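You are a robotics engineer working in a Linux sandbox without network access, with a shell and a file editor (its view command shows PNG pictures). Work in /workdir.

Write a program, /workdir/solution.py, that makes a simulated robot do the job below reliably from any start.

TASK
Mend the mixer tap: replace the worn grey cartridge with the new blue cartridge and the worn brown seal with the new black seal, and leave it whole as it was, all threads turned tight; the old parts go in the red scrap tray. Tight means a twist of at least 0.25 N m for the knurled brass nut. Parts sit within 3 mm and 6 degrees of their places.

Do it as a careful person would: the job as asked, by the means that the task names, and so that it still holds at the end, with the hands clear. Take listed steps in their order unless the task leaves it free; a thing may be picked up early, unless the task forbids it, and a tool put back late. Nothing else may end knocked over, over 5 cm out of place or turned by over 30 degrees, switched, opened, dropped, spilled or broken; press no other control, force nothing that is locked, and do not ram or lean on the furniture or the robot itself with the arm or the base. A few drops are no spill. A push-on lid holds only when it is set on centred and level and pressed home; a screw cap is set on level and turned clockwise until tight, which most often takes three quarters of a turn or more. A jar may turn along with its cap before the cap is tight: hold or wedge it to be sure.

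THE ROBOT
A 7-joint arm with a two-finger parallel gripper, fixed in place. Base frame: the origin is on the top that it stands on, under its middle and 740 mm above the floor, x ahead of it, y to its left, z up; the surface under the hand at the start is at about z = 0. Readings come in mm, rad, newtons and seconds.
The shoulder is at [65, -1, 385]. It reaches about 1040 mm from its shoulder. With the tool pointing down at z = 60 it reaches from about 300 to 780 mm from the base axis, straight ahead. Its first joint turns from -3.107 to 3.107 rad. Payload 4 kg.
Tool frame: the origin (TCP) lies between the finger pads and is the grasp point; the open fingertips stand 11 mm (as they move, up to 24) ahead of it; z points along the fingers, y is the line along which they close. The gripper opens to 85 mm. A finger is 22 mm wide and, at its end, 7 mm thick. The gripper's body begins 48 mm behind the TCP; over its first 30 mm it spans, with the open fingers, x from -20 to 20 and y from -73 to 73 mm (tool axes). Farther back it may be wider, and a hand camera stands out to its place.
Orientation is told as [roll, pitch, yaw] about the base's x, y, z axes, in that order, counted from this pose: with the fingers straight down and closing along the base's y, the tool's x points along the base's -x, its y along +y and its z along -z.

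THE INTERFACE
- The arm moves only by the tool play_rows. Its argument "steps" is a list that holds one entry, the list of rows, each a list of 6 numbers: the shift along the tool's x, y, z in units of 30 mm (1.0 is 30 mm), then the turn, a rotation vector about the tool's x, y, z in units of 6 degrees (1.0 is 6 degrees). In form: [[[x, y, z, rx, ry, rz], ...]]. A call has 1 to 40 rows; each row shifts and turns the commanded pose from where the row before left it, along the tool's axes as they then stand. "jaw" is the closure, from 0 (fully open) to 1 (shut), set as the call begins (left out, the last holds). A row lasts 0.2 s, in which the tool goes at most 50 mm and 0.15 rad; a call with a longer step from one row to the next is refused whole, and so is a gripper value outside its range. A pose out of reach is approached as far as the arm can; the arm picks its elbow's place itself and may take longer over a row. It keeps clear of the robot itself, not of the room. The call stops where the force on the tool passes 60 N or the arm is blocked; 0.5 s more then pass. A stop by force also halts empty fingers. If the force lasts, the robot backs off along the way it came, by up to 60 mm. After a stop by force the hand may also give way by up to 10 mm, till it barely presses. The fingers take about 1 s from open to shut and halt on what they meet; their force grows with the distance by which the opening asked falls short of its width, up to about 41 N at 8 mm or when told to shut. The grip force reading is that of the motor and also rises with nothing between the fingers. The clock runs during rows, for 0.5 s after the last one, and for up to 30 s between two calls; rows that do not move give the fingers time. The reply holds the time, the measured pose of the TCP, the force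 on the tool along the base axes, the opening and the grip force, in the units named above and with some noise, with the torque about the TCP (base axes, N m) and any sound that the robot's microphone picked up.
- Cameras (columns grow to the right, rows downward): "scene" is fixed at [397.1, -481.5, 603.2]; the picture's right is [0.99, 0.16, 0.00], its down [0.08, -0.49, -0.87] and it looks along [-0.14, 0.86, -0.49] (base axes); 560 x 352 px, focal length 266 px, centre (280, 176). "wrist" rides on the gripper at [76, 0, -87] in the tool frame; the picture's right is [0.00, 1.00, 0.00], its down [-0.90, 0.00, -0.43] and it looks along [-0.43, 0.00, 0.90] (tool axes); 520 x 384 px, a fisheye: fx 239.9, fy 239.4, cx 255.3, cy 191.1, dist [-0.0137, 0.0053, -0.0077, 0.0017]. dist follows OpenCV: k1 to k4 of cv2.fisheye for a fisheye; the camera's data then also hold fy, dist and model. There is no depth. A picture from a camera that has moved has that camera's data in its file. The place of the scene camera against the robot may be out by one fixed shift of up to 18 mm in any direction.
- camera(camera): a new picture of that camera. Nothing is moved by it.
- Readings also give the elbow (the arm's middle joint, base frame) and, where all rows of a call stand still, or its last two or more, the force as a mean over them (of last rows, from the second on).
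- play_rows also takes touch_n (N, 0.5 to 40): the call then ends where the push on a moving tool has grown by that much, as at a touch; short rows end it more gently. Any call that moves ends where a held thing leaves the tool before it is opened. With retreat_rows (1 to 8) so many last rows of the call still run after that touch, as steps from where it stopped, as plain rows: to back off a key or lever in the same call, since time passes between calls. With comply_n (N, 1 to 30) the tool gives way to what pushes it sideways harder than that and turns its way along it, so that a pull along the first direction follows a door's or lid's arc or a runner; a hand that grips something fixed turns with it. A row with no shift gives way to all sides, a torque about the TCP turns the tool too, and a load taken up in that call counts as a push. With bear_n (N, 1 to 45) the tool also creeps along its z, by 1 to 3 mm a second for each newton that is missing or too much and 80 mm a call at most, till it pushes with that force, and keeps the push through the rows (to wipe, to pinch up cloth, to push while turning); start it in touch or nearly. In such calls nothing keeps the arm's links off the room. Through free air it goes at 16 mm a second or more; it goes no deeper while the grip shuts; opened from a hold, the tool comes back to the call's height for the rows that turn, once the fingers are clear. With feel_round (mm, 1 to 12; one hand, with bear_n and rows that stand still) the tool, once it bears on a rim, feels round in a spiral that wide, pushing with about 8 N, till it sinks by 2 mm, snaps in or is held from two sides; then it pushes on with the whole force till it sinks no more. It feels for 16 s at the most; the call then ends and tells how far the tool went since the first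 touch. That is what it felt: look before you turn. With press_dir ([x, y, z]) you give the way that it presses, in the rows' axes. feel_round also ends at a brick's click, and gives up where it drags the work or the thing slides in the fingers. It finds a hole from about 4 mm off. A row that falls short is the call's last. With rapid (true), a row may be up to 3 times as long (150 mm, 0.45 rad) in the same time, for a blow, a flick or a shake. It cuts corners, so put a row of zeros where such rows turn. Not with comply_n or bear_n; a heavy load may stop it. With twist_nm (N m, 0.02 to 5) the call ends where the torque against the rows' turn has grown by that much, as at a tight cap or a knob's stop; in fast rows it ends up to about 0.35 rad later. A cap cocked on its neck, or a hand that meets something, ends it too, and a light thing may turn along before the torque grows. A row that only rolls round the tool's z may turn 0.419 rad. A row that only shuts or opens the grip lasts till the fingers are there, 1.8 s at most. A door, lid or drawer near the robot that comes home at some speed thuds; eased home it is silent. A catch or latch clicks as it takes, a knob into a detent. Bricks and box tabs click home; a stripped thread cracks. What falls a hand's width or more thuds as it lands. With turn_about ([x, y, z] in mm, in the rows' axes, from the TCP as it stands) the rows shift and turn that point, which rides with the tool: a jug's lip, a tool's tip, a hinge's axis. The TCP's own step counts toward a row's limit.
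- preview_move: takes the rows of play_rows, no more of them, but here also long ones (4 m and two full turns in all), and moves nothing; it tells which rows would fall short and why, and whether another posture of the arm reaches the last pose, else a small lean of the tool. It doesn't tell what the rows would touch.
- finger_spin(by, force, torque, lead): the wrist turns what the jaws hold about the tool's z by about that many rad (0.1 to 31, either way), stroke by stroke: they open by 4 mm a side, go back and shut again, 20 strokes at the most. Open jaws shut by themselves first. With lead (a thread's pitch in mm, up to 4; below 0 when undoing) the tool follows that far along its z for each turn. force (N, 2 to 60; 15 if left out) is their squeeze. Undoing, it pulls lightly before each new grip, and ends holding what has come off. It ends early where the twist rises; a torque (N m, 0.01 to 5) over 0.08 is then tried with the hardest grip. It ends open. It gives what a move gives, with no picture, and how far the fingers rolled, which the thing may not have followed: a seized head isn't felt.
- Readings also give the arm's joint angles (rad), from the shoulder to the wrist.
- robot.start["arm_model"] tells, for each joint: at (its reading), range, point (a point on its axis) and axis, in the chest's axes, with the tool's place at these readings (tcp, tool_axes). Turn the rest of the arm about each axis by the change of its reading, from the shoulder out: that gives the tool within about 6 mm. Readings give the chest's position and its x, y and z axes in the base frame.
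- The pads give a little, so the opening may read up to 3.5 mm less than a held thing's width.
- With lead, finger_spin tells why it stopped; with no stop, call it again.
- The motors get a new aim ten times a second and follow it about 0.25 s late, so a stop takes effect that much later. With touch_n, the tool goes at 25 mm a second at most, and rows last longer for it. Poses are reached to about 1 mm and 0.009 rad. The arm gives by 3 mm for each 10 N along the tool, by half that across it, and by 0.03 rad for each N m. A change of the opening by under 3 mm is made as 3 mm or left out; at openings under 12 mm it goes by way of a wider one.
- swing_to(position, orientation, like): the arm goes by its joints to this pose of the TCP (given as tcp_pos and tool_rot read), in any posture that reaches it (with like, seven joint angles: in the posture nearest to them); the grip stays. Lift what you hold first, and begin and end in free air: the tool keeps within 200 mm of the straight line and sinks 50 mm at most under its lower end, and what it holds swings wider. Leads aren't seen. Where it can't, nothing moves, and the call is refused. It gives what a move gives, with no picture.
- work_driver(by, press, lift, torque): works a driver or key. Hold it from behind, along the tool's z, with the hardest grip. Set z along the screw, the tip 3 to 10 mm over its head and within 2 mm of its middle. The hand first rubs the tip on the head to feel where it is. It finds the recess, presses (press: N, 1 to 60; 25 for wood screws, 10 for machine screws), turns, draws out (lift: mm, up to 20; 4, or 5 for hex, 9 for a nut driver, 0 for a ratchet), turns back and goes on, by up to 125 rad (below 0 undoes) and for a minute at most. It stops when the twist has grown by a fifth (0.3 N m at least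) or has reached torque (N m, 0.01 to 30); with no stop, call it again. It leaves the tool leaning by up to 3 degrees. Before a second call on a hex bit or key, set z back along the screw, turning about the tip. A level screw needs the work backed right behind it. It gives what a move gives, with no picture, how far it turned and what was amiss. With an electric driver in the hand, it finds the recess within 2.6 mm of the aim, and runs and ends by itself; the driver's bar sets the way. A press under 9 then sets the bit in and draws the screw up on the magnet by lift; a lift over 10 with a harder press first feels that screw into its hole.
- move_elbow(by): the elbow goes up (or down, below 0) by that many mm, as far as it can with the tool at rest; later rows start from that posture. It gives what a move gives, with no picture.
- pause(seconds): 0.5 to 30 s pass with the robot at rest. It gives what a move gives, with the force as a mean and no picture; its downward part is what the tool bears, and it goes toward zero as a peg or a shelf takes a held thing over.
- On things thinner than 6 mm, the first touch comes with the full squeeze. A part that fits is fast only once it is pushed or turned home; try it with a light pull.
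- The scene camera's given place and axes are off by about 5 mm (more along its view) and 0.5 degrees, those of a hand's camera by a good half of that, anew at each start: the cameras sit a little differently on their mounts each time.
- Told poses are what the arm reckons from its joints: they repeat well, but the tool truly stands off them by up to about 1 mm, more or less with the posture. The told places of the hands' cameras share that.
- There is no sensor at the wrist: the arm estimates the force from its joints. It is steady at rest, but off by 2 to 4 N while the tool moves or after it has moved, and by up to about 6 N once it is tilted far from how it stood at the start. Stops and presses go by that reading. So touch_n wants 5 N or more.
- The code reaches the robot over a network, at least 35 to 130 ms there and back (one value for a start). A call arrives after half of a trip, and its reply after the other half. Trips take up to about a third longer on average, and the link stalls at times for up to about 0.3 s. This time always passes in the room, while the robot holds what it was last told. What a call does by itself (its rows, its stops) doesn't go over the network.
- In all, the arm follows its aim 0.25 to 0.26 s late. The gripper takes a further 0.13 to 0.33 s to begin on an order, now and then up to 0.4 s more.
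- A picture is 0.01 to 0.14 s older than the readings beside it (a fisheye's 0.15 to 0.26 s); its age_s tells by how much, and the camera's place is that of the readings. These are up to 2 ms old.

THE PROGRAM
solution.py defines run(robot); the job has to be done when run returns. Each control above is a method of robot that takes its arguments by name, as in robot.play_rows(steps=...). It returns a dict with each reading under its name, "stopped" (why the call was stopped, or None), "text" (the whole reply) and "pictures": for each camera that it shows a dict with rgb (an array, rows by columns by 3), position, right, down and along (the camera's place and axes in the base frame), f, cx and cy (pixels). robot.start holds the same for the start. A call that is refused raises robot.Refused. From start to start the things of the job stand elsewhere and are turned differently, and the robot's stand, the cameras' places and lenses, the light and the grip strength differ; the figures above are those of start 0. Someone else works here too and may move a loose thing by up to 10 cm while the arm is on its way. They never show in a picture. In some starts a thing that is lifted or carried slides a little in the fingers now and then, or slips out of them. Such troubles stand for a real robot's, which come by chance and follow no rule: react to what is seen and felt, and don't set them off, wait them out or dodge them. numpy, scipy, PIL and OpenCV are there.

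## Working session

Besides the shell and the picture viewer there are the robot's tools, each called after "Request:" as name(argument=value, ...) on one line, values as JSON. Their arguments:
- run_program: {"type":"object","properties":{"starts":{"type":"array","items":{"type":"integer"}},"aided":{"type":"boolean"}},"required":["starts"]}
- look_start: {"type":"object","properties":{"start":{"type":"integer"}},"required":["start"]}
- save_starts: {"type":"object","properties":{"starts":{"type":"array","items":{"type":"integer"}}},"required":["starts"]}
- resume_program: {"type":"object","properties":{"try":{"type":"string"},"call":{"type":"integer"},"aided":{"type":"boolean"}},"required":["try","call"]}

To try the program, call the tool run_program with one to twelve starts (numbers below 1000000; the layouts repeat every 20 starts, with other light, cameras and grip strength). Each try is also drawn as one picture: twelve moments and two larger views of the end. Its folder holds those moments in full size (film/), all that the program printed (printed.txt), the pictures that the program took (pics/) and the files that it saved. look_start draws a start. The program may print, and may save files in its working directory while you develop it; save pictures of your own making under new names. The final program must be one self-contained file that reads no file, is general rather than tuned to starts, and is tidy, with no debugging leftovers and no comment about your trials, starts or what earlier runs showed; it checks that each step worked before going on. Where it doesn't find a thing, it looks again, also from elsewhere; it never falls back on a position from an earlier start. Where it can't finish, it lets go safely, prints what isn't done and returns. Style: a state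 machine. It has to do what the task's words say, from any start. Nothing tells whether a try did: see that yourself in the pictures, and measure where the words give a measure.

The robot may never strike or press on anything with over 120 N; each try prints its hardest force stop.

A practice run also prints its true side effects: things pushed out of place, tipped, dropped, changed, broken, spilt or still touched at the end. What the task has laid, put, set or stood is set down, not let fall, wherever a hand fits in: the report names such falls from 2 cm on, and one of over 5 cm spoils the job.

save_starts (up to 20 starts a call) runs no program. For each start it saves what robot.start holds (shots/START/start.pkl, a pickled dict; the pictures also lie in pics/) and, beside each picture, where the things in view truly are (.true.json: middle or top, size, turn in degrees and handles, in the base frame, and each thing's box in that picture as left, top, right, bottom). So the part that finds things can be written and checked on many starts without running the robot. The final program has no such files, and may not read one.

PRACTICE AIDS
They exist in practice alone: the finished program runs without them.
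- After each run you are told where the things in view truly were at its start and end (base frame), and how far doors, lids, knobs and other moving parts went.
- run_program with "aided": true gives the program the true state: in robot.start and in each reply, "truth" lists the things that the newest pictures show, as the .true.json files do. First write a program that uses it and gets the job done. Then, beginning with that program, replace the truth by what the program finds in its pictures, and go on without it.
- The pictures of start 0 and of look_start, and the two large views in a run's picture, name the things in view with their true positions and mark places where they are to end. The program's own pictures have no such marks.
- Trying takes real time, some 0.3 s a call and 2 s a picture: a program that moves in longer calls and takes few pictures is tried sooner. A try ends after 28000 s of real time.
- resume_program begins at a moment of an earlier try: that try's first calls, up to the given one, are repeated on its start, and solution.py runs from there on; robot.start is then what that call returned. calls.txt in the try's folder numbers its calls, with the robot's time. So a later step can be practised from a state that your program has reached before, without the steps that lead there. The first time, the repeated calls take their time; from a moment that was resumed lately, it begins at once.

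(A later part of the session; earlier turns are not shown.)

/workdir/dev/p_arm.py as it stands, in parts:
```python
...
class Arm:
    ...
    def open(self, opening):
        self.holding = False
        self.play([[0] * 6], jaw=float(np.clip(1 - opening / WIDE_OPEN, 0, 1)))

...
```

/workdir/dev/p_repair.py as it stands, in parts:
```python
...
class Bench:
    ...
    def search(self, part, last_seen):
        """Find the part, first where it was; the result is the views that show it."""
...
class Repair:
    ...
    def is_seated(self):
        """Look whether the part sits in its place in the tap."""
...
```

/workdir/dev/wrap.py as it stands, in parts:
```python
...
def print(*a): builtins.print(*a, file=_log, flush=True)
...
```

```bash
cd /workdir/dev; cat > s.py <<'EOF'
import sys,re,glob
for d in sorted(glob.glob(f'../runs/{sys.argv[1]}_start*'),key=lambda d:int(d.split('start')[1])):
    if len(sys.argv)>2 and d.split('start')[1] not in sys.argv[2:]: continue
    out=[];cur='';L=open(d+'/log.txt').read().split('\n')
    for l in L:
        m=re.match(r'([A-Z_]+) \[(.*)\] call (\d+)',l)
        if m:
            if m[1]=='BEGIN_STEP': out.append(cur); cur=f'{m[2]}@{m[3]}:'
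            elif m[1] not in('LOCATE','RELEASE','LIFT'): cur+=' '+m[1][:5].lower()+(f'@{m[3]}' if m[1]=='RECOVER' else '')
        elif l.startswith('  examine'): cur+=' e'+('t' if 'examine_tap' in l else '')+re.search(r'-> \(-?0?([\d.]+)',l)[1]
        elif 'is_seated() -> False' in l: cur+=' !seat'
        elif l.startswith(('Stopped','Not done')) or re.match(r'\w*Error',l): cur+=' **'+l[:70]
    out.append(cur)
    print('==',d[8:],L[-2][:40])
    for c in out:
        if c.count('take')>1 or c.count(' e')>2 or '**' in c or '!seat' in c or 'recov' in c or c.count('find')>1: print('  ',c[:int(420)]+(' ...'+c[-130:] if len(c)>420 else ''))
EOF
python s.py 022
```

```text
== 022_start0 The tap is mended.
== 022_start2 The tap is mended.
   worn cartridge@194: take set_d e.26 e.26 e.19 e.11 e.15 e.14 e.17 e.15 e.13 e.11
   new cartridge@298: e.24 e.23 e.05 e.08 take fit
   pressure ring@422: e.68 take fit press !seat et.42 take fit press !seat et.48 take fit press
   nut@539: e.35 take fit tight take unscr fit tight take unscr fit tight take unscr fit tight take unscr fit tight take unscr fit tight take unscr recov@1446 !seat et.53 take unscr fit tight
== 022_start3 The tap is mended.
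   new cartridge@209: e.27 e.26 e.09 e.04 take fit
   pressure ring@321: e.68 take fit press !seat et.42 take fit press
   nut@395: e.32 take fit tight take unscr fit tight take unscr fit tight take unscr fit tight take unscr fit tight take unscr fit tight
== 022_start4 
   new seal@248: e.61 take set_d **KeyError: 'would fall short'
== 022_start5 The tap is mended.
   nut@325: e.47 take fit tight take unscr fit tight take unscr fit tight take unscr fit tight
== 022_start6 The tap is mended.
   nut@74: take unscr set_d recov@128 e.66
   nut@327: e.67 take set_d e.46 take fit tight take unscr fit set_d e.45 take fit tight
== 022_start7 The tap is mended.
== 022_start8 The tap is mended.
   new cartridge@213: e.23 e.24 e.14 e.17 take fit
== 022_start9 Not done: worn cartridge in the scrap tr
   worn cartridge@185: !seat et.27 e.13 e.15 e.10 e.14 e.19 e.13 e.10 e.14 e.08 **Stopped: the hand does not get to where it is needed. let_g withd repor **Not done: worn cartridge in the scrap tray; new cartridge fitted; new 
== 022_start10 Not done: new seal fitted; pressure ring
   new cartridge@211: e.26 e.26 e.23 e.08 e.08 take fit
   new seal@292: **Stopped: the hand does not get to where it is needed. let_g withd repor **Not done: new seal fitted; pressure ring fitted; nut fitted; shroud fi
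== 022_start11 Not done: nut fitted; shroud fitted; han
   new cartridge@208: e.27 e.26 e.08 take fit !seat et.20 e.07 e.04 take fit
   nut@431: e.50 take fit tight take unscr fit tight take unscr fit tight take unscr fit tight take unscr fit tight take unscr fit tight take unscr fit tight take unscr fit tight take unscr fit tight **Stopped: the nut does not get fitted. let_g withd repor **Not done: nut fitted; shroud fitted; handle fitted.
== 022_start15 Not done: new cartridge fitted; new seal
   new cartridge@215: e.24 e.25 take fit !seat et.23 take fit !seat et.21 take fit !seat et.21 take fit !seat et.23 take fit !seat et.23 take fit !seat et.22 take fit !seat et.24 take fit !seat et.22 take fit !seat et.24 **Stopped: the new cartridge does not get fitted. let_g withd repor **Not done: new cartridge fitted; new seal fitted; pressure ring fitted;
```

```bash
cd /workdir/runs; for k in 11 2 3 5 6 0 7 8; do echo "== $k"; awk '/^TIGHTEN/{n++} n==1&&/^RELEASE/{exit} n==1' 022_start$k/log.txt | grep -A1 twist_nm | grep -v '^--' | sed -E 's/.*play_ ([0-9]+) .*Tz ([-0-9.]+) w.*\] ?(stopped in row [0-9]+)?.*/\2 \3/' | paste - - | tr '\n' ';' ; echo; done; awk '/^FIT \[nut/{n++} n==1&&/^LOCATE/{exit} n==1' 022_start11/log.txt | cut -c1-190 | sed -n '1,14p;44,60p'
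```

```text
== 11
0.0 	0.04 ;0.07 	0.0 ;-0.06 	0.01 ;0.0 	0.06 ;0.15 	0.16 ;0.11 	0.09 ;0.06 	0.14 ;0.3 	0.06 ;-0.06 stopped in row 6	0.03 ;-0.21 stopped in row 2	0.1 ;-0.05 stopped in row 7	0.11 ;-0.05 stopped in row 6	0.09 ;-0.19 stopped in row 7	-0.01 ;-0.14 stopped in row 7	-0.05 ;0.0 stopped in row 7	0.09 ;0.35 	0.09 ;
== 2
-0.01 	0.05 ;0.2 	0.29 ;-0.02 	-0.09 ;0.03 	0.06 ;0.03 	0.05 ;0.17 	0.11 ;-0.02 	0.01 ;0.24 	-0.09 ;-0.42 stopped in row 3	-0.03 ;-0.26 stopped in row 3	-0.01 ;-0.16 stopped in row 3	-0.08 ;-0.1 stopped in row 3	-0.2 ;-0.21 stopped in row 4	0.02 ;-0.02 stopped in row 3	-0.18 ;-0.19 stopped in row 3	-0.17 ;0.01 stopped in row 3	0.16 ;
== 3
0.0 	-0.02 ;0.07 	0.1 ;0.12 	0.06 ;0.09 	-0.02 ;0.03 	-0.02 ;0.1 	0.04 ;-0.04 	-0.02 ;0.24 	0.07 ;0.09 stopped in row 5	0.06 ;-0.21 stopped in row 6	-0.04 ;-0.1 stopped in row 6	-0.05 ;0.0 stopped in row 6	0.08 ;-0.35 stopped in row 3	0.0 ;-0.17 stopped in row 7	-0.06 ;-0.15 stopped in row 6	0.0 ;-0.22 stopped in row 7	-0.06 ;
== 5
0.03 	0.06 ;0.05 	0.09 ;0.1 	0.07 ;0.04 	-0.02 ;-0.06 	-0.03 ;0.06 	-0.03 ;-0.17 	-0.11 ;0.15 	-0.04 ;-0.38 stopped in row 5	-0.06 ;-0.05 stopped in row 6	0.12 ;-0.12 stopped in row 7	0.07 ;-0.14 stopped in row 6	-0.02 ;0.21 	0.03 ;-0.16 stopped in row 6	-0.05 ;-0.13 stopped in row 6	0.0 ;-0.05 stopped in row 6	0.06 ;
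== 6
0.0 	-0.03 ;0.01 	-0.11 ;-0.14 	-0.1 ;-0.29 	-0.17 ;-0.12 	0.05 ;-0.21 	-0.18 ;-0.1 	-0.13 ;0.07 	-0.09 ;-0.28 stopped in row 4	-0.19 ;-0.4 stopped in row 10	-0.12 ;-0.2 stopped in row 10	-0.06 ;-0.34 stopped in row 4	-0.17 ;-0.19 stopped in row 4	-0.03 ;-0.2 stopped in row 5	-0.06 ;-0.06 stopped in row 5	-0.13 ;-0.19 stopped in row 4	-0.12 ;
== 0
0.01 	-0.03 ;0.1 	0.09 ;0.04 	0.09 ;0.11 	0.03 ;-0.12 	-0.08 ;0.05 	0.11 ;0.05 	-0.03 ;0.28 	0.08 ;-0.47 stopped in row 5	0.15 ;0.21 stopped in row 7	0.08 ;-0.06 stopped in row 2	0.09 ;-0.49 stopped in row 2	0.1 ;
== 7
-0.12 	-0.13 ;0.06 	0.07 ;0.04 	0.04 ;-0.09 	-0.02 ;-0.1 	-0.13 ;-0.08 	0.05 ;-0.03 	-0.1 ;0.42 	-0.1 ;-0.46 stopped in row 2	-0.11 ;-0.48 stopped in row 2	0.04 ;
== 8
0.02 	-0.09 ;0.01 	0.05 ;0.17 	0.2 ;0.06 	0.09 ;0.23 	0.2 ;0.08 	0.08 ;0.04 	-0.03 ;-0.27 stopped in row 11	0.08 ;-0.37 stopped in row 3	-0.01 ;
FIT [nut] call 448 t 696.0
    .449 play_ 18  t 700.3 [  0.4  -0.5 160.7] L0.4 F [-1.0, -0.2, -0.1] Tz -0.06 w 44.8 q [ 0.1  0.8 -2. ] 
    .450 play_ 1  t 701.0 [  0.7  -0.5 161.1] L0.3 F [-1.0, -0.1, -0.2] Tz -0.07 w 44.8 q [ 0.1  0.8 -2. ] 
    T [  0.4   0.1 148. ] tilt 0 yaw 1.0 [132.0, 164.0]
  fit_in_hand() -> ([-0.33, 0.17, 0.0] 0.29) p451 0.1s
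    .452 play_ 1  t 701.9 [ -0.3  -0.2 161.3] L0.2 F [-0.8, -0.2, -0.2] Tz -0.05 w 44.8 q [ 0.1  0.8 -2. ] 
    .453 play_ 1  t 702.6 [  0.5  -0.6 159.2] L0.2 F [0.5, 0.0, -0.4] Tz 0.06 w 44.8 q [ 0.1  0.8 -2. ] 
    .454 play_ 1  t 703.4 [ -0.1  -0.1 161.2] L0.4 F [0.6, -1.5, -1.0] Tz -0.09 w 44.8 q [ 0.1  0.8 -2. ] 
    .455 play_ 1  t 704.1 [  0.   -0.2 161.3] L0.5 F [0.9, 0.0, -0.4] Tz -0.06 w 44.8 q [ 0.1  0.8 -2. ] 
    .456 play_ 21 {'touch_n': 10} t 708.9 [  0.1  -0.2 103.9] L0.2 F [-2.1, -1.6, 7.1] Tz 0.18 w 44.8 q [ 0.1  0.7 -2. ] 
    .457 play_ 1  t 709.6 [  0.1  -0.1 103.9] L0.2 F [-1.6, -1.3, 5.4] Tz 0.15 w 44.8 q [ 0.1  0.7 -2. ] 
    .458 play_ 1  t 710.4 [  0.1  -0.1 103.9] L0.2 F [-1.0, -0.9, 3.6] Tz 0.17 w 44.8 q [ 0.1  0.7 -2. ] 
    .459 play_ 1  t 711.1 [  0.1  -0.1 103.9] L0.2 F [-0.2, -0.6, 1.5] Tz 0.19 w 44.8 q [ 0.1  0.7 -2. ] 
TIGHTEN [nut] call 459 t 711.1
    .489 play_ 1  t 766.9 [  0.1   0.2 100.1] L0.2 F [0.5, 0.5, 0.8] Tz 0.05 w 59.2 q [-0.9  1.   0.4] 
    .490 play_ 1 {'jaw': 1.0} t 768.8 [ -0.1   0.2 100.2] L0.3 F [0.7, 0.5, 0.9] Tz 0.04 w 44.8 q [-0.9  1.   0.4] 
    .491 play_ 11 {'twist_nm': 0.5} t 771.8 [-0.1 -0.1 99. ] L0.3 F [-1.1, -0.2, 0.2] Tz 0.11 w 44.8 q [ 0.1  0.7 -1.9] 
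    .492 play_ 1 {'jaw': 0.31} t 773.1 [-0.1 -0.  99. ] L0.3 F [-0.8, 0.2, 0.3] Tz 0.09 w 59.2 q [ 0.1  0.7 -1.9] 
    .493 play_ 8  t 776.1 [-0.3 -0.8 99.2] L0.1 F [-1.2, 1.0, 0.3] Tz 0.02 w 59.2 q [-0.9  1.   0.3] 
    .494 play_ 1  t 776.9 [-0.2 -0.7 99.7] L0.1 F [-1.0, 0.5, -0.3] Tz 0.03 w 59.2 q [-0.9  1.   0.3] 
    .495 play_ 1 {'jaw': 1.0} t 778.8 [-0.3 -0.3 99.8] L0.1 F [-0.9, 0.8, -0.3] Tz -0.01 w 44.8 q [-0.9  1.   0.3] 
    .496 play_ 11 {'twist_nm': 0.5} t 781.8 [ 0.1  0.7 98.8] L0.3 F [0.2, 2.7, 0.2] Tz 0.06 w 44.8 q [ 0.1  0.7 -1.9] 
    .497 play_ 1 {'jaw': 0.31} t 783.0 [ 0.  -0.4 98.9] L0.2 F [-0.4, 0.6, -0.1] Tz 0.14 w 59.2 q [ 0.1  0.7 -1.9] 
    .498 play_ 8  t 786.0 [ 0.3 -0.4 98.4] L0.2 F [0.2, 0.9, 1.1] Tz 0.09 w 59.2 q [-0.9  1.   0.3] 
    .499 play_ 1  t 786.7 [ 0.1 -0.4 99. ] L0.1 F [-0.4, 0.0, 0.9] Tz -0.11 w 59.2 q [-0.9  1.   0.3] 
    .500 play_ 1 {'jaw': 1.0} t 788.6 [-0.1 -0.4 99.1] L0.1 F [-0.4, 0.0, 1.2] Tz -0.08 w 44.8 q [-0.9  1.   0.3] 
    .501 play_ 11 {'twist_nm': 0.5} t 791.6 [ 0.   0.6 97.9] L0.4 F [0.5, 2.2, 0.5] Tz 0.3 w 44.8 q [ 0.1  0.7 -1.9] 
    .502 play_ 1 {'jaw': 0.31} t 792.9 [-0.1 -0.4 97.8] L0.3 F [0.1, 0.3, -0.2] Tz 0.06 w 59.2 q [ 0.1  0.7 -1.9] 
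    .503 play_ 8  t 795.9 [ 0.2 -0.4 98.7] L0.3 F [-0.1, -0.3, -1.2] Tz -0.02 w 59.2 q [-1.   1.   0.3] 
    .504 play_ 1  t 796.7 [ 0.3 -0.2 97.4] L0.1 F [-0.7, -0.6, -0.8] Tz -0.04 w 59.2 q [-1.   1.   0.3] 
    .505 play_ 1 {'jaw': 1.0} t 798.7 [ 0.  -0.3 97.9] L0.0 F [-0.5, -1.0, -0.1] Tz 0.04 w 44.8 q [-1.   1.   0.3] 
```

```bash
cd /workdir/runs; sed -n '/^BEGIN_STEP \[new seal/,$p' 022_start10/log.txt | cut -c1-220; sed -n '/^TAKE \[new cartridge/,$p' 022_start15/log.txt | cut -c1-200 | head -58; grep -n "preview" ../dev/e*.py ../dev/base.py | head -5
```

```text
BEGIN_STEP [new seal] call 292 t 457.4
LOCATE [new seal] call 292 t 457.4
    .293 play_ 1 {'jaw': 0.0} t 458.4 [ -0.5  -0.3 157. ] L0.3 F [-0.7, -0.9, 1.8] Tz 0.21 w 85.1 q [-0.   0.8 -2. ] 
    .294 play_ 33  t 463.3 [-363.4 -261.6  219.1] L17.0 F [-0.7, -0.1, -1.0] Tz 0.24 w 85.1 q [-0.1  0.7 -2.9] out of reach, approached as far as the arm can: row 19 (row 19: the ar
    .295 play_ 2  t 464.3 [-363.4 -261.9  258.8] L16.8 F [-0.3, -1.4, -3.3] Tz -0.06 w 85.1 q [-0.1  0.9 -2.9] 
    .296 play_ 10  t 465.2 [-363.5 -261.7  258.7] L16.9 F [-0.5, -1.5, -3.2] Tz -0.07 w 85.1 q [-0.1  0.9 -2.9] out of reach, approached as far as the arm can: row 1 (row 1: the arm 
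    .297 play_ 2  t 466.2 [-364.  -261.4  298.9] L16.8 F [-1.6, 0.9, -2.7] Tz -0.08 w 85.1 q [-0.   1.1 -2.9] 
Stopped: the hand does not get to where it is needed.
LET_GO [new seal] call 297 t 466.2
WITHDRAW [new seal] call 297 t 466.2
    .298 play_ 1  t 467.0 [-364.  -261.4  298.7] L16.9 F [-1.7, 1.1, -2.7] Tz -0.07 w 85.1 q [-0.   1.1 -2.9] 
REPORT [new seal] call 298 t 467.0
Not done: new seal fitted; pressure ring fitted; nut fitted; shroud fitted; handle fitted.
TAKE [new cartridge] call 252 t 364.4
  choose_grip() -> Grip<[-190.4 -141.9   62.5] tilt 180 yaw -107> w22 up[0. 0. 1.] p252 0.1s
    .253 play_ 1 {'jaw': 0.58} t 366.5 [235.3 -94.4 240. ] L0.0 F [0.5, -0.6, 0.2] Tz -0.01 w 36.0 q [-0.4  1.5 -1.7] 
    .254 play_ 14  t 369.9 [-193.1 -141.6  113.2] L0.2 F [0.8, -0.3, 0.3] Tz 0.19 w 36.0 q [-0.1  0.1 -2. ] 
    .255 play_ 1  t 370.6 [-190.  -141.3  111.9] L0.1 F [-0.1, -0.1, 0.9] Tz 0.05 w 36.0 q [-0.1  0.1 -2. ] 
    .256 play_ 1  t 371.4 [-190.1 -141.2  112. ] L0.2 F [-0.2, -0.1, 1.0] Tz 0.04 w 36.0 q [-0.1  0.1 -2. ] 
    T [-191.1 -142.6   40. ] tilt 0 yaw -69.0 [4.0, 76.0]
   L[take] new cartridge 0.22 <[-190.6 -141.8    4. ] tilt 0 yaw 166>
    .258 play_ 11 {'touch_n': 12} t 374.4 [-190.4 -141.6   60.8] L0.1 F [0.8, -1.7, 1.0] Tz 0.17 w 36.0 q [ 0.1 -0.1 -2. ] 
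    .259 play_ 1  t 375.1 [-190.7 -141.8   62.9] L0.1 F [1.3, -1.3, 0.8] Tz 0.2 w 36.0 q [ 0.1 -0.1 -2. ] 
    .260 play_ 1 {'jaw': 1.0} t 376.4 [-190.5 -141.8   62.9] L0.2 F [1.3, -1.3, 1.0] Tz 0.22 w 22.1 q [ 0.1 -0.1 -2. ] 
LIFT [new cartridge] call 260 t 376.4
    .261 play_ 1  t 377.2 [-190.5 -141.8   62.9] L0.2 F [1.3, -1.3, 0.9] Tz 0.21 w 22.1 q [ 0.1 -0.1 -2. ] 
    T [-191.1 -142.6   40. ] tilt 0 yaw -69.0 [4.0, 76.0]
  fit_in_hand() -> ([-0.24, -0.33, -0.07] 0.19) p262 0.1s
FIT [new cartridge] call 262 t 377.2
    .263 play_ 19  t 381.7 [  0.5   0.7 148.2] L0.2 F [-0.4, -0.7, -0.5] Tz 0.25 w 22.1 q [-0.3  0.7 -2.1] 
    .264 play_ 1  t 382.4 [  0.4   0.5 148.6] L0.1 F [-0.4, -0.8, -0.4] Tz 0.26 w 22.1 q [-0.3  0.7 -2.1] 
    T [  1.  -1. 126.] tilt 0 yaw -54.0 [90.0, 162.0]
  fit_in_hand() -> ([0.92, -0.2, -0.01] 0.25) p265 0.1s
    .266 play_ 1  t 383.4 [  0.6   0.6 148.6] L0.1 F [0.2, -0.9, -0.5] Tz 0.12 w 22.1 q [-0.3  0.7 -2. ] 
    .267 play_ 1  t 384.1 [  0.1  -0.2 148.9] L0.2 F [0.8, 0.4, -1.0] Tz 0.05 w 22.1 q [-0.3  0.7 -2. ] 
    .268 play_ 14 {'touch_n': 10} t 387.4 [ -0.2   0.8 112.1] L0.1 F [0.5, 0.1, 9.4] Tz 0.24 w 22.1 q [-0.3  0.6 -2.1] 
    .269 play_ 8 {'bear_n': 30.0} t 389.6 [ -0.    0.6 110.3] L0.1 F [-4.4, 5.1, 29.5] Tz 0.28 w 22.1 q [-0.3  0.6 -2.1] 
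    .270 play_ 3  t 390.7 [ -0.    0.8 110.2] L0.1 F [-0.1, 2.4, 13.7] Tz 0.32 w 22.1 q [-0.3  0.6 -2.1] 
    .271 play_ 2  t 391.7 [ -0.1   0.7 110.2] L0.0 F [1.3, 1.1, 7.1] Tz 0.34 w 22.1 q [-0.3  0.6 -2.1] 
    .272 play_ 1  t 392.4 [ -0.    0.6 110.2] L0.1 F [2.8, 0.9, 2.7] Tz 0.37 w 22.1 q [-0.3  0.6 -2.1] 
RELEASE [new cartridge] call 272 t 392.4
    .273 play_ 1 {'jaw': 0.58} t 393.5 [ -0.7  -0.1 110.3] L0.1 F [1.9, -0.6, 1.2] Tz 0.12 w 36.4 q [-0.3  0.6 -2.1] 
    .274 play_ 5  t 395.1 [ -0.1  -0.3 159.6] L0.1 F [-0.2, -1.3, 0.5] Tz -0.05 w 36.4 q [-0.3  0.7 -2. ] 
LOCATE [new cartridge] call 274 t 395.1
    .275 play_ 1 {'jaw': 0.0} t 396.6 [ -0.1  -0.2 159.2] L0.1 F [-0.3, -1.3, 0.6] Tz -0.06 w 85.2 q [-0.3  0.7 -2. ] 
    .276 play_ 1  t 397.4 [  0.1  -0.1 160.5] L0.1 F [0.2, -0.8, -0.4] Tz -0.02 w 85.2 q [-0.3  0.7 -2. ] 
    .277 swing   t 399.1 [ -0.    0.1 169.9] L0.2 F [-0.1, 0.3, 2.0] Tz -0.07 w 85.2 q [ 0.   0.7 -1.7] 
    .278 play_ 1  t 399.9 [ -0.    0.1 169.9] L0.3 F [0.0, 0.4, 2.0] Tz -0.04 w 85.2 q [ 0.   0.7 -1.7] 
    T [ 0.2 -0.3 89. ] tilt 0 yaw -52.0 [53.0, 125.0]
   L[is_seated] new cartridge 0.15 <[-0.1 -0.1 51.7] tilt 0 yaw 0>
  is_seated() -> False p279 0.1s
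    .280 play_ 3  t 401.4 [  0.1  90.6 190.2] L0.2 F [0.9, -0.3, 0.7] Tz 0.09 w 85.2 q [ 0.1  0.8 -1.9] 
    .281 play_ 1  t 402.1 [  0.   90.2 190.3] L0.3 F [0.9, 0.1, 0.1] Tz 0.06 w 85.2 q [ 0.1  0.8 -1.9] 
    T [ 0.2 -0.3 89. ] tilt 0 yaw -52.0 [53.0, 125.0]
    .283 play_ 3  t 404.1 [  0.7  -9.2 190.1] L0.3 F [0.0, -1.3, 1.1] Tz 0.04 w 85.2 q [ 0.1  0.7 -1.7] 
    .284 play_ 1  t 405.6 [ -0.3 -10.2 189.9] L0.3 F [-0.3, -0.5, -0.4] Tz 0.13 w 85.2 q [ 0.1  0.7 -1.7] 
    T [ 0.2 -0.3 89. ] tilt 0 yaw -52.0 [53.0, 125.0]
  examine_tap(new cartridge) -> (0.23 <[-0.   0.2 52.2] tilt 0 yaw 90>) p285 1.3s
    .286 play_ 2  t 407.8 [  0.1   1.4 241. ] L0.3 F [-0.7, 0.4, 0.5] Tz -0.03 w 85.2 q [ 0.   0.9 -1.7] 
    .287 play_ 1  t 408.6 [  0.3   0.8 240.1] L0.3 F [-0.7, 0.3, 0.7] Tz -0.04 w 85.2 q [ 0.   0.9 -1.7] 
    T [ 0.2 -0.3 89. ] tilt 0 yaw -52.0 [53.0, 125.0]
    .289 play_ 4  t 410.0 [-120.6   30.2  239.9] L0.3 F [0.1, -0.6, 0.7] Tz 0.19 w 85.2 q [ 0.1  0.7 -1.9] 
    .290 play_ 1  t 410.9 [-120.1   30.2  239.8] L0.3 F [0.6, -1.3, 0.0] Tz 0.23 w 85.2 q [ 0.1  0.7 -1.9] 
    T [ 0.2 -0.3 89. ] tilt 0 yaw -52.0 [53.0, 125.0]
    .292 play_ 7  t 413.1 [120.8  29.6 240.1] L0.3 F [1.8, -1.7, -1.0] Tz 0.01 w 85.2 q [ 0.1  1.1 -1.7] 
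    .293 play_ 1  t 413.9 [119.5  30.1 240. ] L0.3 F [1.0, -1.5, -0.7] Tz 0.08 w 85.2 q [ 0.1  1.1 -1.7] 
    T [ 0.2 -0.3 89. ] tilt 0 yaw -52.0 [53.0, 125.0]
    .295 play_ 7  t 416.0 [  -0.1 -149.8  240.6] L0.1 F [1.0, 1.0, 0.0] Tz 0.08 w 85.2 q [ 0.   0.9 -1.4] 
    .296 play_ 1  t 416.7 [  -0.  -149.7  240.5] L0.0 F [0.9, 0.9, -0.1] Tz 0.08 w 85.2 q [ 0.   0.9 -1.4] 
    T [ 0.2 -0.3 89. ] tilt 0 yaw -52.0 [53.0, 125.0]
    .298 play_ 5  t 418.4 [-144.6 -110.5  240. ] L0.2 F [2.1, -0.5, 0.1] Tz -0.03 w 85.2 q [ 0.1  0.7 -1.4] 
../dev/e13.py:50:    print(robot.preview_move(steps=[[[0, 0, 1, 0, 0, 0], [20, 0, 0, 0, 0, 0], [-40, 0, 0, 0, 0, 0]]]))
```

```bash
cd /workdir/runs; sed -n '/^LIFT \[worn seal/,/^BEGIN_STEP/p' 022_start0/log.txt | cut -c1-170 | head -26; sed -n '/^FIT \[new seal/,/^BEGIN_STEP \[nut/p' 022_start2/log.txt | grep -v 'play_ [0-9]*  t' | grep -v "jaw" | cut -c1-190 | head -50; grep -h -B1 'L\[is_seated\] worn cart' 022_*/log.txt | grep -v '^--' | paste - - | cut -c1-170
```

```text
LIFT [worn seal] call 168 t 275.6
    .169 play_ 6  t 277.3 [ -0.2  -0.1 130.9] L0.0 F [-1.2, -0.7, -4.8] Tz -0.01 w 32.6 q [ 0.1  0.8 -1.8] 
    .170 play_ 1 {'jaw': 0.51} t 278.4 [ -0.4   0.2 130. ] L0.3 F [-0.7, -0.2, 0.5] Tz -0.06 w 41.5 q [ 0.1  0.7 -1.8] 
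    .171 play_ 1  t 279.2 [ -0.8  -0.1 117.5] L0.0 F [0.3, 0.1, -1.2] Tz 0.2 w 41.5 q [ 0.1  0.7 -1.8] 
    .172 play_ 1 {'jaw': 1.0} t 280.3 [  0.4   0.1 118.3] L0.1 F [0.7, 1.5, -1.0] Tz 0.12 w 33.7 q [ 0.1  0.7 -1.8] 
    .173 play_ 4  t 281.7 [ -0.2   0.3 148.4] L0.0 F [-0.4, -0.8, -2.1] Tz -0.01 w 16.0 q [ 0.   0.8 -1.9] 
SET_DOWN [worn seal] call 173 t 281.7
    .174 play_ 16  t 285.5 [169.8  -9.3  58.5] L0.1 F [-1.5, -1.2, 0.2] Tz 0.03 w 15.6 q [ 0.1  1.1 -1.8] 
    .175 play_ 1  t 286.2 [169.8  -9.1  58.8] L0.0 F [-1.5, -0.5, -0.5] Tz -0.02 w 16.0 q [ 0.1  1.1 -1.8] 
    T [169.4  -8.3  46. ] tilt 23 yaw 42.0 [35.0, 58.0]
   L[follow_tray] scrap tray 0.45 <[189.9 -19.7  -0. ] tilt 0 yaw 0>
  follow_tray(scrap tray) -> 0.85 p176 0.1s
    .177 play_ 21 {'touch_n': 7} t 290.7 [170.4  -8.7  29.2] L0.0 F [-0.2, 0.9, 0.0] Tz 0.24 w 16.0 q [ 0.1  1.1 -1.8] stopped in row 19: the force on the tool changed by
RELEASE [worn seal] call 177 t 290.7
    .178 play_ 1 {'jaw': 0.45} t 292.1 [170.3  -8.7  29. ] L0.0 F [0.0, 0.8, -0.5] Tz 0.23 w 47.3 q [ 0.1  1.1 -1.8] 
    .179 play_ 3  t 293.4 [170.1  -8.8  57.3] L0.0 F [1.7, 0.5, 1.5] Tz 0.05 w 47.3 q [ 0.1  1.1 -1.8] 
LOCATE [worn seal] call 179 t 293.4
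    .180 play_ 1 {'jaw': 0.0} t 295.1 [170.1  -8.8  57.3] L0.0 F [1.7, 0.6, 1.3] Tz 0.04 w 85.3 q [ 0.1  1.1 -1.8] 
    .181 play_ 7  t 297.2 [ 95.4  65.9 100.9] L0.2 F [0.4, 0.5, 0.5] Tz 0.01 w 85.3 q [-0.1  1.  -1.2] 
    .182 play_ 1  t 298.0 [ 95.3  65.7 100.5] L0.1 F [0.3, 0.6, 0.8] Tz 0.04 w 85.3 q [-0.1  1.  -1.2] 
    T [176.2  -5.   20. ] tilt 90 yaw -49.0 [0.0, 40.0]
    .184 play_ 5  t 299.6 [177.5 -15.6  83. ] L0.1 F [-1.0, 1.1, -1.6] Tz 0.02 w 85.3 q [-0.1  1.2 -1. ] 
    .185 play_ 1  t 300.4 [177.4 -15.5  82.5] L0.2 F [-1.0, 1.1, -1.0] Tz 0.0 w 85.3 q [-0.1  1.2 -1. ] 
    T [176.2  -5.   20. ] tilt 90 yaw -49.0 [0.0, 40.0]
   L[follow_tray] scrap tray 0.29 <[191.3 -20.2  -0. ] tilt 0 yaw 0>
  follow_tray(scrap tray) -> 1.46 p186 0.1s
FIT [new seal] call 400 t 658.5
    T [  0.4  -1.2 135. ] tilt 0 yaw -54.0 [131.0, 139.0]
  fit_in_hand() -> ([1.12, -0.08, 0.0] 0.25) p403 0.1s
    .407 play_ 18 {'touch_n': 10} t 668.3 [  1.    1.1 148.7] L0.1 F [-0.9, -1.9, -0.2] Tz 0.07 w 15.6 q [-0.1  0.8 -2.1] stopped in row 6: the force on the tool changed by as much as was as
    .408 play_ 3 {'bear_n': 15.0, 'feel_round': 2} t 678.5 [  0.3   1.6 106.3] L0.2 F [-0.2, -0.7, -0.2] Tz 0.05 w 31.9 q [-0.   0.7 -2.1] the tool went since the first touch: [0.0, 0.4, -22
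    .409 play_ 1 {'touch_n': 10} t 679.3 [  0.3   1.6 106.2] L0.1 F [-1.5, -0.7, 3.6] Tz 0.04 w 31.9 q [-0.   0.7 -2.1] 
PRESS [new seal] call 410 t 680.1
    .414 play_ 13 {'touch_n': 10} t 687.4 [  0.3   0.2 114.6] L0.1 F [-1.1, -3.6, -0.2] Tz -0.02 w 25.2 q [-0.   0.7 -2.1] stopped in row 13: the force on the tool changed by as much as was 
    .415 play_ 8 {'bear_n': 30.0} t 690.1 [  1.4   0.3 114.1] L0.2 F [-9.4, -0.5, 30.2] Tz 0.03 w 27.1 q [-0.   0.7 -2.1] 
LOCATE [new seal] call 418 t 694.0
    T [ 1.2 -0.5 87. ] tilt 0 yaw -54.0 [83.0, 91.0]
   L[is_seated] new seal 0.12 <[ 0.7 -0.6 82.1] tilt 0 yaw -0>
  is_seated() -> True p422 0.1s
The new seal is fitted.
BEGIN_STEP [pressure ring] call 422 t 697.4
LOCATE [pressure ring] call 422 t 697.4
    T [ 160.7 -120.9    4. ] tilt 0 yaw -38.0 [0.0, 7.0]
    T [ 160.7 -120.9    4. ] tilt 0 yaw -38.0 [0.0, 7.0]
   L[follow_tray] scrap tray 0.39 <[191.4 -19.1   0. ] tilt 0 yaw -180>
  follow_tray(scrap tray) -> 0.76 p429 0.1s
  examine(pressure ring) -> (0.68 <[ 160.3 -119.6    0. ] tilt 0 yaw 39>) p429 0.5s
  truth - mine [-0.5 -1.2  0.5] tilt 0 yaw -38.0 0
TAKE [pressure ring] call 429 t 703.6
  choose_grip() -> Grip<[ 160.3 -119.6   23.9] tilt 180 yaw -90> w35 up[0. 0. 1.] p429 0.1s
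    T [ 160.7 -120.9    4. ] tilt 0 yaw -38.0 [0.0, 7.0]
   L[take] pressure ring 0.57 <[ 160.2 -120.4    0. ] tilt 0 yaw 39>
    .435 play_ 9 {'touch_n': 12} t 710.6 [ 160.8 -119.4   24. ] L0.2 F [0.0, -0.5, -0.2] Tz -0.12 w 49.2 q [-0.   0.9 -1.8] 
LIFT [pressure ring] call 436 t 712.0
    T [ 161.5 -120.3    4. ] tilt 0 yaw -38.0 [0.0, 7.0]
  fit_in_hand() -> ([0.64, 0.09, 0.0] 0.50) p438 0.1s
FIT [pressure ring] call 438 t 712.8
    T [  0.4  -1.2 135. ] tilt 0 yaw -38.0 [131.0, 138.0]
  fit_in_hand() -> ([0.36, 0.06, 0.0] 0.25) p441 0.1s
    .445 play_ 15 {'touch_n': 10} t 724.5 [  0.5   1.1 115.5] L0.4 F [-2.2, 0.5, 6.2] Tz 0.04 w 34.8 q [ 0.   0.7 -2. ] 
PRESS [pressure ring] call 448 t 726.8
    .453 play_ 10 {'touch_n': 10} t 734.2 [  0.8   0.1 121.7] L0.3 F [0.5, -1.2, 0.4] Tz -0.03 w 24.8 q [-0.   0.7 -2. ] stopped in row 10: the force on the tool changed by as much as was as
    .454 play_ 8 {'bear_n': 30.0} t 736.9 [  1.8   0.4 121.5] L0.3 F [-8.1, -0.4, 31.4] Tz 0.13 w 23.2 q [-0.   0.7 -2. ] 
LOCATE [pressure ring] call 458 t 743.3
    T [  8.3   0.1 115. ] tilt 10 yaw -45.0 [108.0, 122.0]
   L[is_seated] pressure ring 0.05 <[ 0.3 -0.1 84.6] tilt 0 yaw 0>
  is_seated() -> False p462 0.1s
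    T [  8.3   0.1 115. ] tilt 10 yaw -45.0 [108.0, 122.0]
    T [  8.3   0.1 115. ] tilt 10 yaw -45.0 [108.0, 122.0]
  examine_tap(pressure ring) -> (0.42 <[  8.6   1.9 109.3] tilt 5 yaw 39>) p468 0.4s
  truth - mine [-1.2 -1.   2.2] tilt 10 yaw -45.0 0
TAKE [pressure ring] call 468 t 751.1
  choose_grip() -> Grip<[  9.1   0.8 130.5] tilt 177 yaw -90> w35 up[0. 0. 1.] p468 0.2s
    .471 play_ 9 {'touch_n': 12} t 756.6 [  9.    1.8 130.7] L3.3 F [0.1, -0.5, 1.6] Tz -0.03 w 49.2 q [-0.   0.8 -2. ] 
LIFT [pressure ring] call 473 t 759.3
    T [  9.1   0.8 115. ] tilt 11 yaw -45.0 [108.0, 122.0]
    T [-2.2  0.7 90. ] tilt 3 yaw 41.0 [53.0, 127.0]	   L[is_seated] worn cartridge 0.14 <[-0.8  0.  54.1] tilt 0 yaw -0>
    T [ 0.5 -0.5 91. ] tilt 2 yaw -6.0 [54.0, 128.0]	   L[is_seated] worn cartridge 0.21 <[ 0.1  0.1 52.5] tilt 0 yaw -2>
    T [-1.6 -0.9 91. ] tilt 3 yaw 0.0 [54.0, 128.0]	   L[is_seated] worn cartridge 0.17 <[-0.7  0.1 52.3] tilt 0 yaw -1>
    T [-0.4 -1.1 90. ] tilt 2 yaw -51.0 [53.0, 127.0]	   L[is_seated] worn cartridge 0.16 <[-0.7 -0.4 55.8] tilt 0 yaw -2>
    T [-0.3 -0.4 90. ] tilt 2 yaw -39.0 [53.0, 127.0]	   L[is_seated] worn cartridge 0.17 <[-0.6 -0.3 52.1] tilt 0 yaw 1>
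    T [ 0.1 -0.3 90. ] tilt 2 yaw -6.0 [53.0, 127.0]	   L[is_seated] worn cartridge 0.19 <[-0.8 -0.1 52.2] tilt 0 yaw -2>
    T [ 0.5  0.6 90. ] tilt 1 yaw -131.0 [53.0, 126.0]	   L[is_seated] worn cartridge 0.23 <[ 1.1 -0.3 53.1] tilt 0 yaw -1>
    T [ 0.2 -0.2 89. ] tilt 0 yaw 7.0 [53.0, 125.0]	   L[is_seated] worn cartridge 0.20 <[-0.2  0.1 53.5] tilt 0 yaw 0>
    T [-1.9 -1.  92. ] tilt 3 yaw -5.0 [55.0, 129.0]	   L[is_seated] worn cartridge 0.20 <[-0.6  0.1 51.7] tilt 0 yaw -1>
    T [-1.9 -1.7 91. ] tilt 2 yaw -4.0 [54.0, 128.0]	   L[is_seated] worn cartridge 0.18 <[-0.6  0.  51.1] tilt 0 yaw -0>
    T [ 0.4  0.8 91. ] tilt 2 yaw 40.0 [54.0, 128.0]	   L[is_seated] worn cartridge 0.16 <[-0.4  0.2 54.2] tilt 0 yaw -1>
    T [-2.1 -0.9 90. ] tilt 3 yaw 43.0 [53.0, 127.0]	   L[is_seated] worn cartridge 0.10 <[-0.7 -0.2 53. ] tilt 0 yaw 0>
```

```bash
cd /workdir/runs; sed -n '/^LIFT \[nut\] call 12/,/^BEGIN_STEP/p' 022_start6/log.txt | cut -c1-170 | head -24; sed -n '/^BEGIN_STEP \[nut\] call 327/,/^BEGIN_STEP \[shr/p' 022_start6/log.txt | grep -v '^    \.' | cut -c1-150; grep -B4 -A3 '^RECOVER' 022_start2/log.txt | cut -c1-190; grep -h 'examine(worn cart' 022_start2/log.txt 022_start9/log.txt 022_start8/log.txt; grep -h 'examine(new cart' 022_start8/log.txt 022_start10/log.txt; grep -h '^  survey' 022_*/log.txt | sed 's/tilt 0 //g' | cut -c9-200
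```

```text
LIFT [nut] call 125 t 204.9
    .126 play_ 6  t 206.7 [  0.8  -0.4 138.2] L0.0 F [-0.3, -1.2, -0.4] Tz -0.31 w 44.5 q [ 0.8  0.9 -1.3] 
    .127 play_ 3  t 207.8 [  0.5  -0.6 161.5] L0.1 F [-1.8, 0.2, -1.1] Tz -0.11 w 44.5 q [ 0.8  1.  -1.3] 
SET_DOWN [nut] call 127 t 207.8
    .128 play_ 17  t 209.5 [ 39.5 -40.1 168.8] L0.2 F [-1.3, -0.9, 0.6] Tz -0.06 w 24.3 q [ 0.8  1.  -1.3] stopped in row 6: the held thing left the tool; the commanded p
RECOVER [nut] call 128 t 209.5
The nut has slipped out of the fingers.
    .129 play_ 1 {'jaw': 0.31} t 211.2 [ 39.6 -40.2 168.5] L0.2 F [-0.3, -2.0, 0.9] Tz -0.13 w 59.3 q [ 0.8  1.  -1.3] 
    .130 play_ 2  t 212.2 [ 39.5 -39.9 218.7] L0.1 F [-0.7, -3.0, -1.8] Tz -0.02 w 59.3 q [ 0.9  1.1 -1.3] 
    .131 pause  {'seconds': 2} t 214.7 [ 39.6 -40.  219.1] L0.2 F [-0.7, -2.0, -0.7] Tz -0.06 w 59.3 q [ 0.9  1.1 -1.3] 
LOCATE [nut] call 131 t 214.7
    .132 play_ 1 {'jaw': 0.0} t 216.0 [ 39.6 -40.  219.1] L0.2 F [-0.7, -2.1, -0.6] Tz -0.04 w 85.1 q [ 0.9  1.1 -1.3] 
    .133 play_ 1  t 216.8 [ 39.9 -40.1 239.9] L0.1 F [-1.2, -0.9, -0.2] Tz -0.16 w 85.1 q [ 0.9  1.2 -1.4] 
    .134 play_ 1  t 217.5 [ 40.  -40.1 239.9] L0.2 F [-1.0, -1.1, 0.1] Tz -0.17 w 85.1 q [ 0.9  1.2 -1.4] 
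    T [184.3 161.9  16. ] tilt 0 yaw 73.0 [0.0, 32.0]
    .136 play_ 4  t 219.2 [119.4  29.4 239.6] L0.3 F [-2.3, -0.3, 0.9] Tz -0.05 w 85.1 q [ 0.8  1.4 -1.6] 
    .137 play_ 1  t 219.9 [119.3  29.6 240. ] L0.2 F [-1.2, -0.4, 1.0] Tz -0.03 w 85.1 q [ 0.8  1.4 -1.6] 
    T [184.3 161.9  16. ] tilt 0 yaw 73.0 [0.0, 32.0]
    .139 play_ 12  t 223.2 [ 80.2 162.   94.4] L0.2 F [-0.5, -0.2, -0.2] Tz -0.14 w 85.1 q [ 0.5  1.1 -0.3] 
    .140 play_ 1  t 224.0 [ 80.3 162.1  94.8] L0.0 F [0.3, 0.5, 0.6] Tz -0.15 w 85.1 q [ 0.5  1.1 -0.3] 
    T [184.3 161.9  16. ] tilt 0 yaw 73.0 [0.0, 32.0]
    .142 play_ 4  t 226.2 [195.2 163.   95.4] L6.4 F [-0.1, -0.1, 1.0] Tz -0.25 w 85.1 q [ 0.5  1.3 -0.4] 
    .143 play_ 1  t 227.7 [195.3 162.2  94.3] L6.4 F [-0.4, -1.8, 0.6] Tz -0.07 w 85.1 q [ 0.5  1.3 -0.4] 
    T [184.3 161.9  16. ] tilt 0 yaw 73.0 [0.0, 32.0]
BEGIN_STEP [nut] call 327 t 490.6
LOCATE [nut] call 327 t 490.6
    T [184.3 161.9  16. ] tilt 0 yaw 73.0 [0.0, 32.0]
    T [184.3 161.9  16. ] tilt 0 yaw 73.0 [0.0, 32.0]
  examine(nut) -> (0.67 <[185.  162.5   0. ] tilt 0 yaw 5>) p334 0.8s
  truth - mine [-0.7 -0.5  0. ] tilt 0 yaw 73.0 2
TAKE [nut] call 334 t 497.4
  choose_grip() -> Grip<[184.3 161.2  29.2] tilt 174 yaw -120> w45 up[0. 0. 1.] p334 0.2s
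    T [184.3 161.9  16. ] tilt 0 yaw 73.0 [0.0, 32.0]
   L[take] nut 0.53 <[185.5 162.6   0. ] tilt 0 yaw 2>
LIFT [nut] call 340 t 508.2
SET_DOWN [nut] call 340 t 508.2
RELEASE [nut] call 342 t 515.2
LOCATE [nut] call 344 t 517.6
    T [ 119.9 -120.7   16. ] tilt 0 yaw 73.0 [0.0, 32.0]
    T [ 119.9 -120.7   16. ] tilt 0 yaw 73.0 [0.0, 32.0]
   L[follow_tray] scrap tray 0.30 <[190.8 -16.4   0. ] tilt 0 yaw -180>
  follow_tray(scrap tray) -> 1.74 p351 0.1s
  examine(nut) -> (0.46 <[ 121.1 -119.8    0. ] tilt 0 yaw 4>) p351 0.7s
  truth - mine [-1.3 -0.8  0. ] tilt 0 yaw 73.0 1
TAKE [nut] call 351 t 523.4
  choose_grip() -> Grip<[ 121.1 -119.8   29.2] tilt 180 yaw -90> w45 up[0. 0. 1.] p351 0.1s
    T [ 119.9 -120.7   16. ] tilt 0 yaw 73.0 [0.0, 32.0]
   L[take] nut 0.53 <[ 120.8 -120.1    0. ] tilt 0 yaw 7>
LIFT [nut] call 358 t 533.1
    T [ 120.9 -120.6   16. ] tilt 0 yaw 73.0 [0.0, 32.0]
  fit_in_hand() -> ([0.36, -0.27, 0.0] 0.43) p360 0.1s
FIT [nut] call 360 t 533.8
    T [  0.1  -0.9 148. ] tilt 0 yaw 73.0 [132.0, 164.0]
  fit_in_hand() -> ([0.15, 0.17, 0.0] 0.36) p363 0.1s
TIGHTEN [nut] call 367 t 545.7
RELEASE [nut] call 452 t 688.0
LOCATE [nut] call 454 t 690.0
    T [-0.9  0.  85. ] tilt 0 yaw 64.0 [69.0, 101.0]
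   L[is_seated] nut 0.48 <[ 0.2  0.3 68.1] tilt 0 yaw 4>
  is_seated() -> True p459 0.1s
  truth - mine [-0.9  0.1  0. ] tilt 0 yaw 64.0 -4
TAKE [nut] call 459 t 699.4
  choose_grip() -> Grip<[ 0.   0.  98.2] tilt 180 yaw -90> w45 up[0. 0. 1.] p459 0.1s
UNSCREW [nut] call 463 t 706.0
LIFT [nut] call 505 t 795.4
    T [ -0.9  -1.  103. ] tilt 0 yaw 54.0 [87.0, 120.0]
  fit_in_hand() -> ([0.11, -0.24, 0.0] 0.33) p507 0.1s
FIT [nut] call 509 t 799.1
    T [ -0.9   0.  143. ] tilt 0 yaw 53.0 [127.0, 159.0]
  fit_in_hand() -> ([2.91, -0.2, 0.0] 0.12) p512 0.1s
SET_DOWN [nut] call 512 t 801.0
RELEASE [nut] call 514 t 807.1
LOCATE [nut] call 516 t 809.6
    T [ 119.9 -120.7   16. ] tilt 0 yaw 53.0 [0.0, 32.0]
    T [ 119.9 -120.7   16. ] tilt 0 yaw 53.0 [0.0, 32.0]
   L[follow_tray] scrap tray 0.33 <[191.3 -16.    0. ] tilt 0 yaw -180>
  follow_tray(scrap tray) -> 0.67 p523 0.1s
  examine(nut) -> (0.45 <[ 120.8 -119.6    0. ] tilt 0 yaw 2>) p523 0.7s
  truth - mine [-1.1 -1.   0. ] tilt 0 yaw 53.0 -2
TAKE [nut] call 523 t 815.4
  choose_grip() -> Grip<[ 120.8 -119.6   29.2] tilt 180 yaw -90> w45 up[0. 0. 1.] p523 0.1s
    T [ 118.9 -120.7   16. ] tilt 0 yaw 53.0 [0.0, 32.0]
   L[take] nut 0.54 <[ 119.9 -120.1    0. ] tilt 0 yaw -2>
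LIFT [nut] call 530 t 826.3
    T [ 119.9 -120.7   16. ] tilt 0 yaw 53.0 [0.0, 32.0]
  fit_in_hand() -> ([0.23, 0.12, 0.0] 0.45) p532 0.1s
FIT [nut] call 532 t 827.1
    T [  0.1  -0.9 148. ] tilt 0 yaw 53.0 [132.0, 164.0]
  fit_in_hand() -> ([-0.2, 0.08, 0.0] 0.41) p535 0.1s
TIGHTEN [nut] call 542 t 841.0
RELEASE [nut] call 612 t 959.7
LOCATE [nut] call 614 t 961.7
    T [-0.9  0.  85. ] tilt 0 yaw 45.0 [69.0, 101.0]
   L[is_seated] nut 0.48 <[ 0.   0.1 68.1] tilt 0 yaw 5>
  is_seated() -> True p619 0.2s
The nut is fitted.
BEGIN_STEP [shroud] call 619 t 970.0
    .1444 play_ 1  t 2467.8 [ -0.8  -0.3 116.5] L0.1 F [-0.5, 0.5, -1.3] Tz -0.1 w 43.9 q [ 0.8  0.9 -1.4] 
    T [-0.3 -0.4 99. ] tilt 0 yaw -4.0 [83.0, 115.0]
  fit_in_hand() -> ([1.8, -0.42, 0.0] 0.16) p1445 0.1s
    .1446 play_ 6  t 2469.7 [ -0.3  -0.3 139. ] L0.1 F [-0.8, 0.4, -0.7] Tz -0.2 w 27.1 q [ 0.8  1.  -1.4] stopped in row 6: the held thing left the tool; the commanded pose is 
RECOVER [nut] call 1446 t 2469.7
The nut has slipped out of the fingers.
    .1447 play_ 1 {'jaw': 0.31} t 2471.5 [ -0.2  -0.1 138.7] L0.2 F [-0.6, 0.7, -1.6] Tz -0.23 w 59.5 q [ 0.8  1.  -1.4] 
    .1448 play_ 2  t 2472.4 [ -0.6   0.1 189.9] L0.3 F [1.5, -0.8, 0.1] Tz 0.03 w 59.5 q [ 0.9  1.1 -1.5] 
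  examine(worn cartridge) -> (0.26 <[209.7 -32.1   4. ] tilt 0 yaw 179>) p218 1.1s
  examine(worn cartridge) -> (0.26 <[209.7 -32.    4. ] tilt 0 yaw 178>) p227 1.1s
  examine(worn cartridge) -> (0.19 <[ 55.1 -32.   83.2] tilt 178 yaw 41>) p233 1.1s
  examine(worn cartridge) -> (0.11 <[-201.1  -80.6    7.6] tilt 71 yaw 75>) p242 1.3s
  examine(worn cartridge) -> (0.15 <[-48.9 -15.8  76.8] tilt 175 yaw -128>) p254 1.1s
  examine(worn cartridge) -> (0.14 <[-98.2 -86.5   9.9] tilt 90 yaw -103>) p266 1.1s
  examine(worn cartridge) -> (0.17 <[-414.4  168.9   67.8] tilt 178 yaw -125>) p273 1.0s
  examine(worn cartridge) -> (0.15 <[-229.8 -164.2   19. ] tilt 90 yaw 179>) p283 1.1s
  examine(worn cartridge) -> (0.13 <[-57.8  57.9  21. ] tilt 97 yaw -1>) p289 1.1s
  examine(worn cartridge) -> (0.11 <[-241.6  -80.     7.7] tilt 74 yaw 77>) p298 1.1s
  examine(worn cartridge) -> (0.30 <[209.8 -32.    4. ] tilt 0 yaw 179>) p1639 1.0s
  examine(worn cartridge) -> (0.13 <[-68.5 -49.4  25.6] tilt 96 yaw 89>) p204 1.1s
  examine(worn cartridge) -> (0.15 <[ 50.5 -21.3  81.9] tilt 177 yaw 150>) p210 1.1s
  examine(worn cartridge) -> (0.10 <[-32.6  37.6  78. ] tilt 180 yaw -86>) p219 1.1s
  examine(worn cartridge) -> (0.14 <[-51.3 -29.8  81.5] tilt 174 yaw 176>) p225 1.2s
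  examine(worn cartridge) -> (0.19 <[ 53.9 -24.6  78. ] tilt 180 yaw -108>) p234 1.1s
  examine(worn cartridge) -> (0.13 <[65.2 46.2 12.2] tilt 86 yaw -85>) p240 1.1s
  examine(worn cartridge) -> (0.10 <[-161.3 -131.7   19. ] tilt 90 yaw -109>) p252 1.1s
  examine(worn cartridge) -> (0.14 <[-163.1 -139.1   19. ] tilt 90 yaw -121>) p261 1.1s
  examine(worn cartridge) -> (0.08 <[-249. -106.   76.] tilt 180 yaw -48>) p267 1.1s
  examine(worn cartridge) -> (0.35 <[198.6 -39.4   4. ] tilt 0 yaw -2>) p213 1.2s
  examine(worn cartridge) -> (0.35 <[198.5 -39.4   4. ] tilt 0 yaw -0>) p531 1.1s
  examine(new cartridge) -> (0.23 <[-159.2 -115.7    4. ] tilt 0 yaw -29>) p220 1.2s
  examine(new cartridge) -> (0.24 <[-159.3 -115.7    4. ] tilt 0 yaw -30>) p229 1.2s
  examine(new cartridge) -> (0.14 <[-159.8 -115.4    4. ] tilt 0 yaw 120>) p253 1.1s
  examine(new cartridge) -> (0.17 <[-159.3 -115.9    4. ] tilt 0 yaw 63>) p259 1.1s
  examine(new cartridge) -> (0.26 <[-126.  -155.6    4. ] tilt 0 yaw 166>) p218 1.2s
  examine(new cartridge) -> (0.26 <[-126.  -155.6    4. ] tilt 0 yaw 167>) p227 1.2s
  examine(new cartridge) -> (0.23 <[-126.  -155.6    4. ] tilt 0 yaw 168>) p242 1.3s
  examine(new cartridge) -> (0.08 <[-408.5  197.8   10.6] tilt 91 yaw 10>) p254 1.0s
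  examine(new cartridge) -> (0.08 <[-126.6 -149.5    0.9] tilt 7 yaw -172>) p264 1.1s
 scrap tray <[190.5 -20.3  -0. ] yaw 1> spares tray <[-181.8 -125.6    0. ] yaw -11> new cartridge <[-157.6 -130.2    4. ] yaw -14> new seal <[-213.9 -118.3    2.2] yaw -45>
 scrap tray <[182.  -17.4   0. ] yaw -180> spares tray <[-156.  -148.8    0. ] yaw 167> new cartridge <[-126.1 -155.5    4. ] yaw -13> new seal <[-570.  -309.1    2.2] yaw 6>
 scrap tray <[190.9 -17.6  -0. ] yaw 0> spares tray <[-147.7  -97.9    0. ] yaw 24> new cartridge <[-125.4  -87.2    4. ] yaw 27> new seal <[-177.9 -110.6    2.2] yaw -2>
 scrap tray <[190.8 -16.9  -0. ] yaw -180> spares tray <[-212.6 -135.6    0. ] yaw 162> new cartridge <[-190.1 -143.4    4. ] yaw 165> new seal <[-35.2 597.2   2.2] yaw 51>
 scrap tray <[189.8 -17.    0. ] yaw -180> spares tray <[-176.5 -122.7    0. ] yaw 180> new cartridge <[-142.4 -123.5    4. ] yaw -179> new seal <[-200.1 -122.2    2.2] yaw 45>
 scrap tray <[190.4 -17.3  -0. ] yaw -180> spares tray <[-201.7   33.    -0. ] yaw 172> new cartridge <[-178.    29.9    4. ] yaw 167> new seal <[-234.5   37.8    2.2] yaw 15>
 scrap tray <[190.7 -17.3  -0. ] yaw -180> spares tray <[-231.5  -70.5   -0. ] yaw 175> new cartridge <[-207.1  -72.6    4. ] yaw -170> new seal <[-264.2  -67.1    2.2] yaw 136>
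 scrap tray <[190.6 -17.4   0. ] yaw 0> spares tray <[-160.2 -132.5   -0. ] yaw 144> new cartridge <[-138.9 -153.9    4. ] yaw 134> new seal <[-184.9 -119.4    2.2] yaw 2>
 scrap tray <[185.9 -17.4   0. ] yaw -180> spares tray <[-131.3 -135.5    0. ] yaw 153> new cartridge <[-104.5 -149.     4. ] yaw 160> new seal <[-155.6 -122.7    2.2] yaw -5>
 scrap tray <[191.  -19.5   0. ] yaw -178> spares tray <[-218.9  -20.     0. ] yaw 170> new cartridge <[-194.7  -23.5    4. ] yaw -1> new seal <[-250.5  -14.1    2.2] yaw 11>
 scrap tray <[187.1 -17.1  -0. ] yaw 0> spares tray <[-185.8 -101.1   -0. ] yaw -31> new cartridge <[-159.3 -116.8    4. ] yaw -29> new seal <[-208.7  -87.3    2.2] yaw -39>
 scrap tray <[194.6 -17.2   0. ] yaw 0> spares tray <[-200.1  -72.1    0. ] yaw -34> new cartridge <[-177.1  -87.1    4. ] yaw -32> new seal <[-224.7  -55.     2.2] yaw -51>
```

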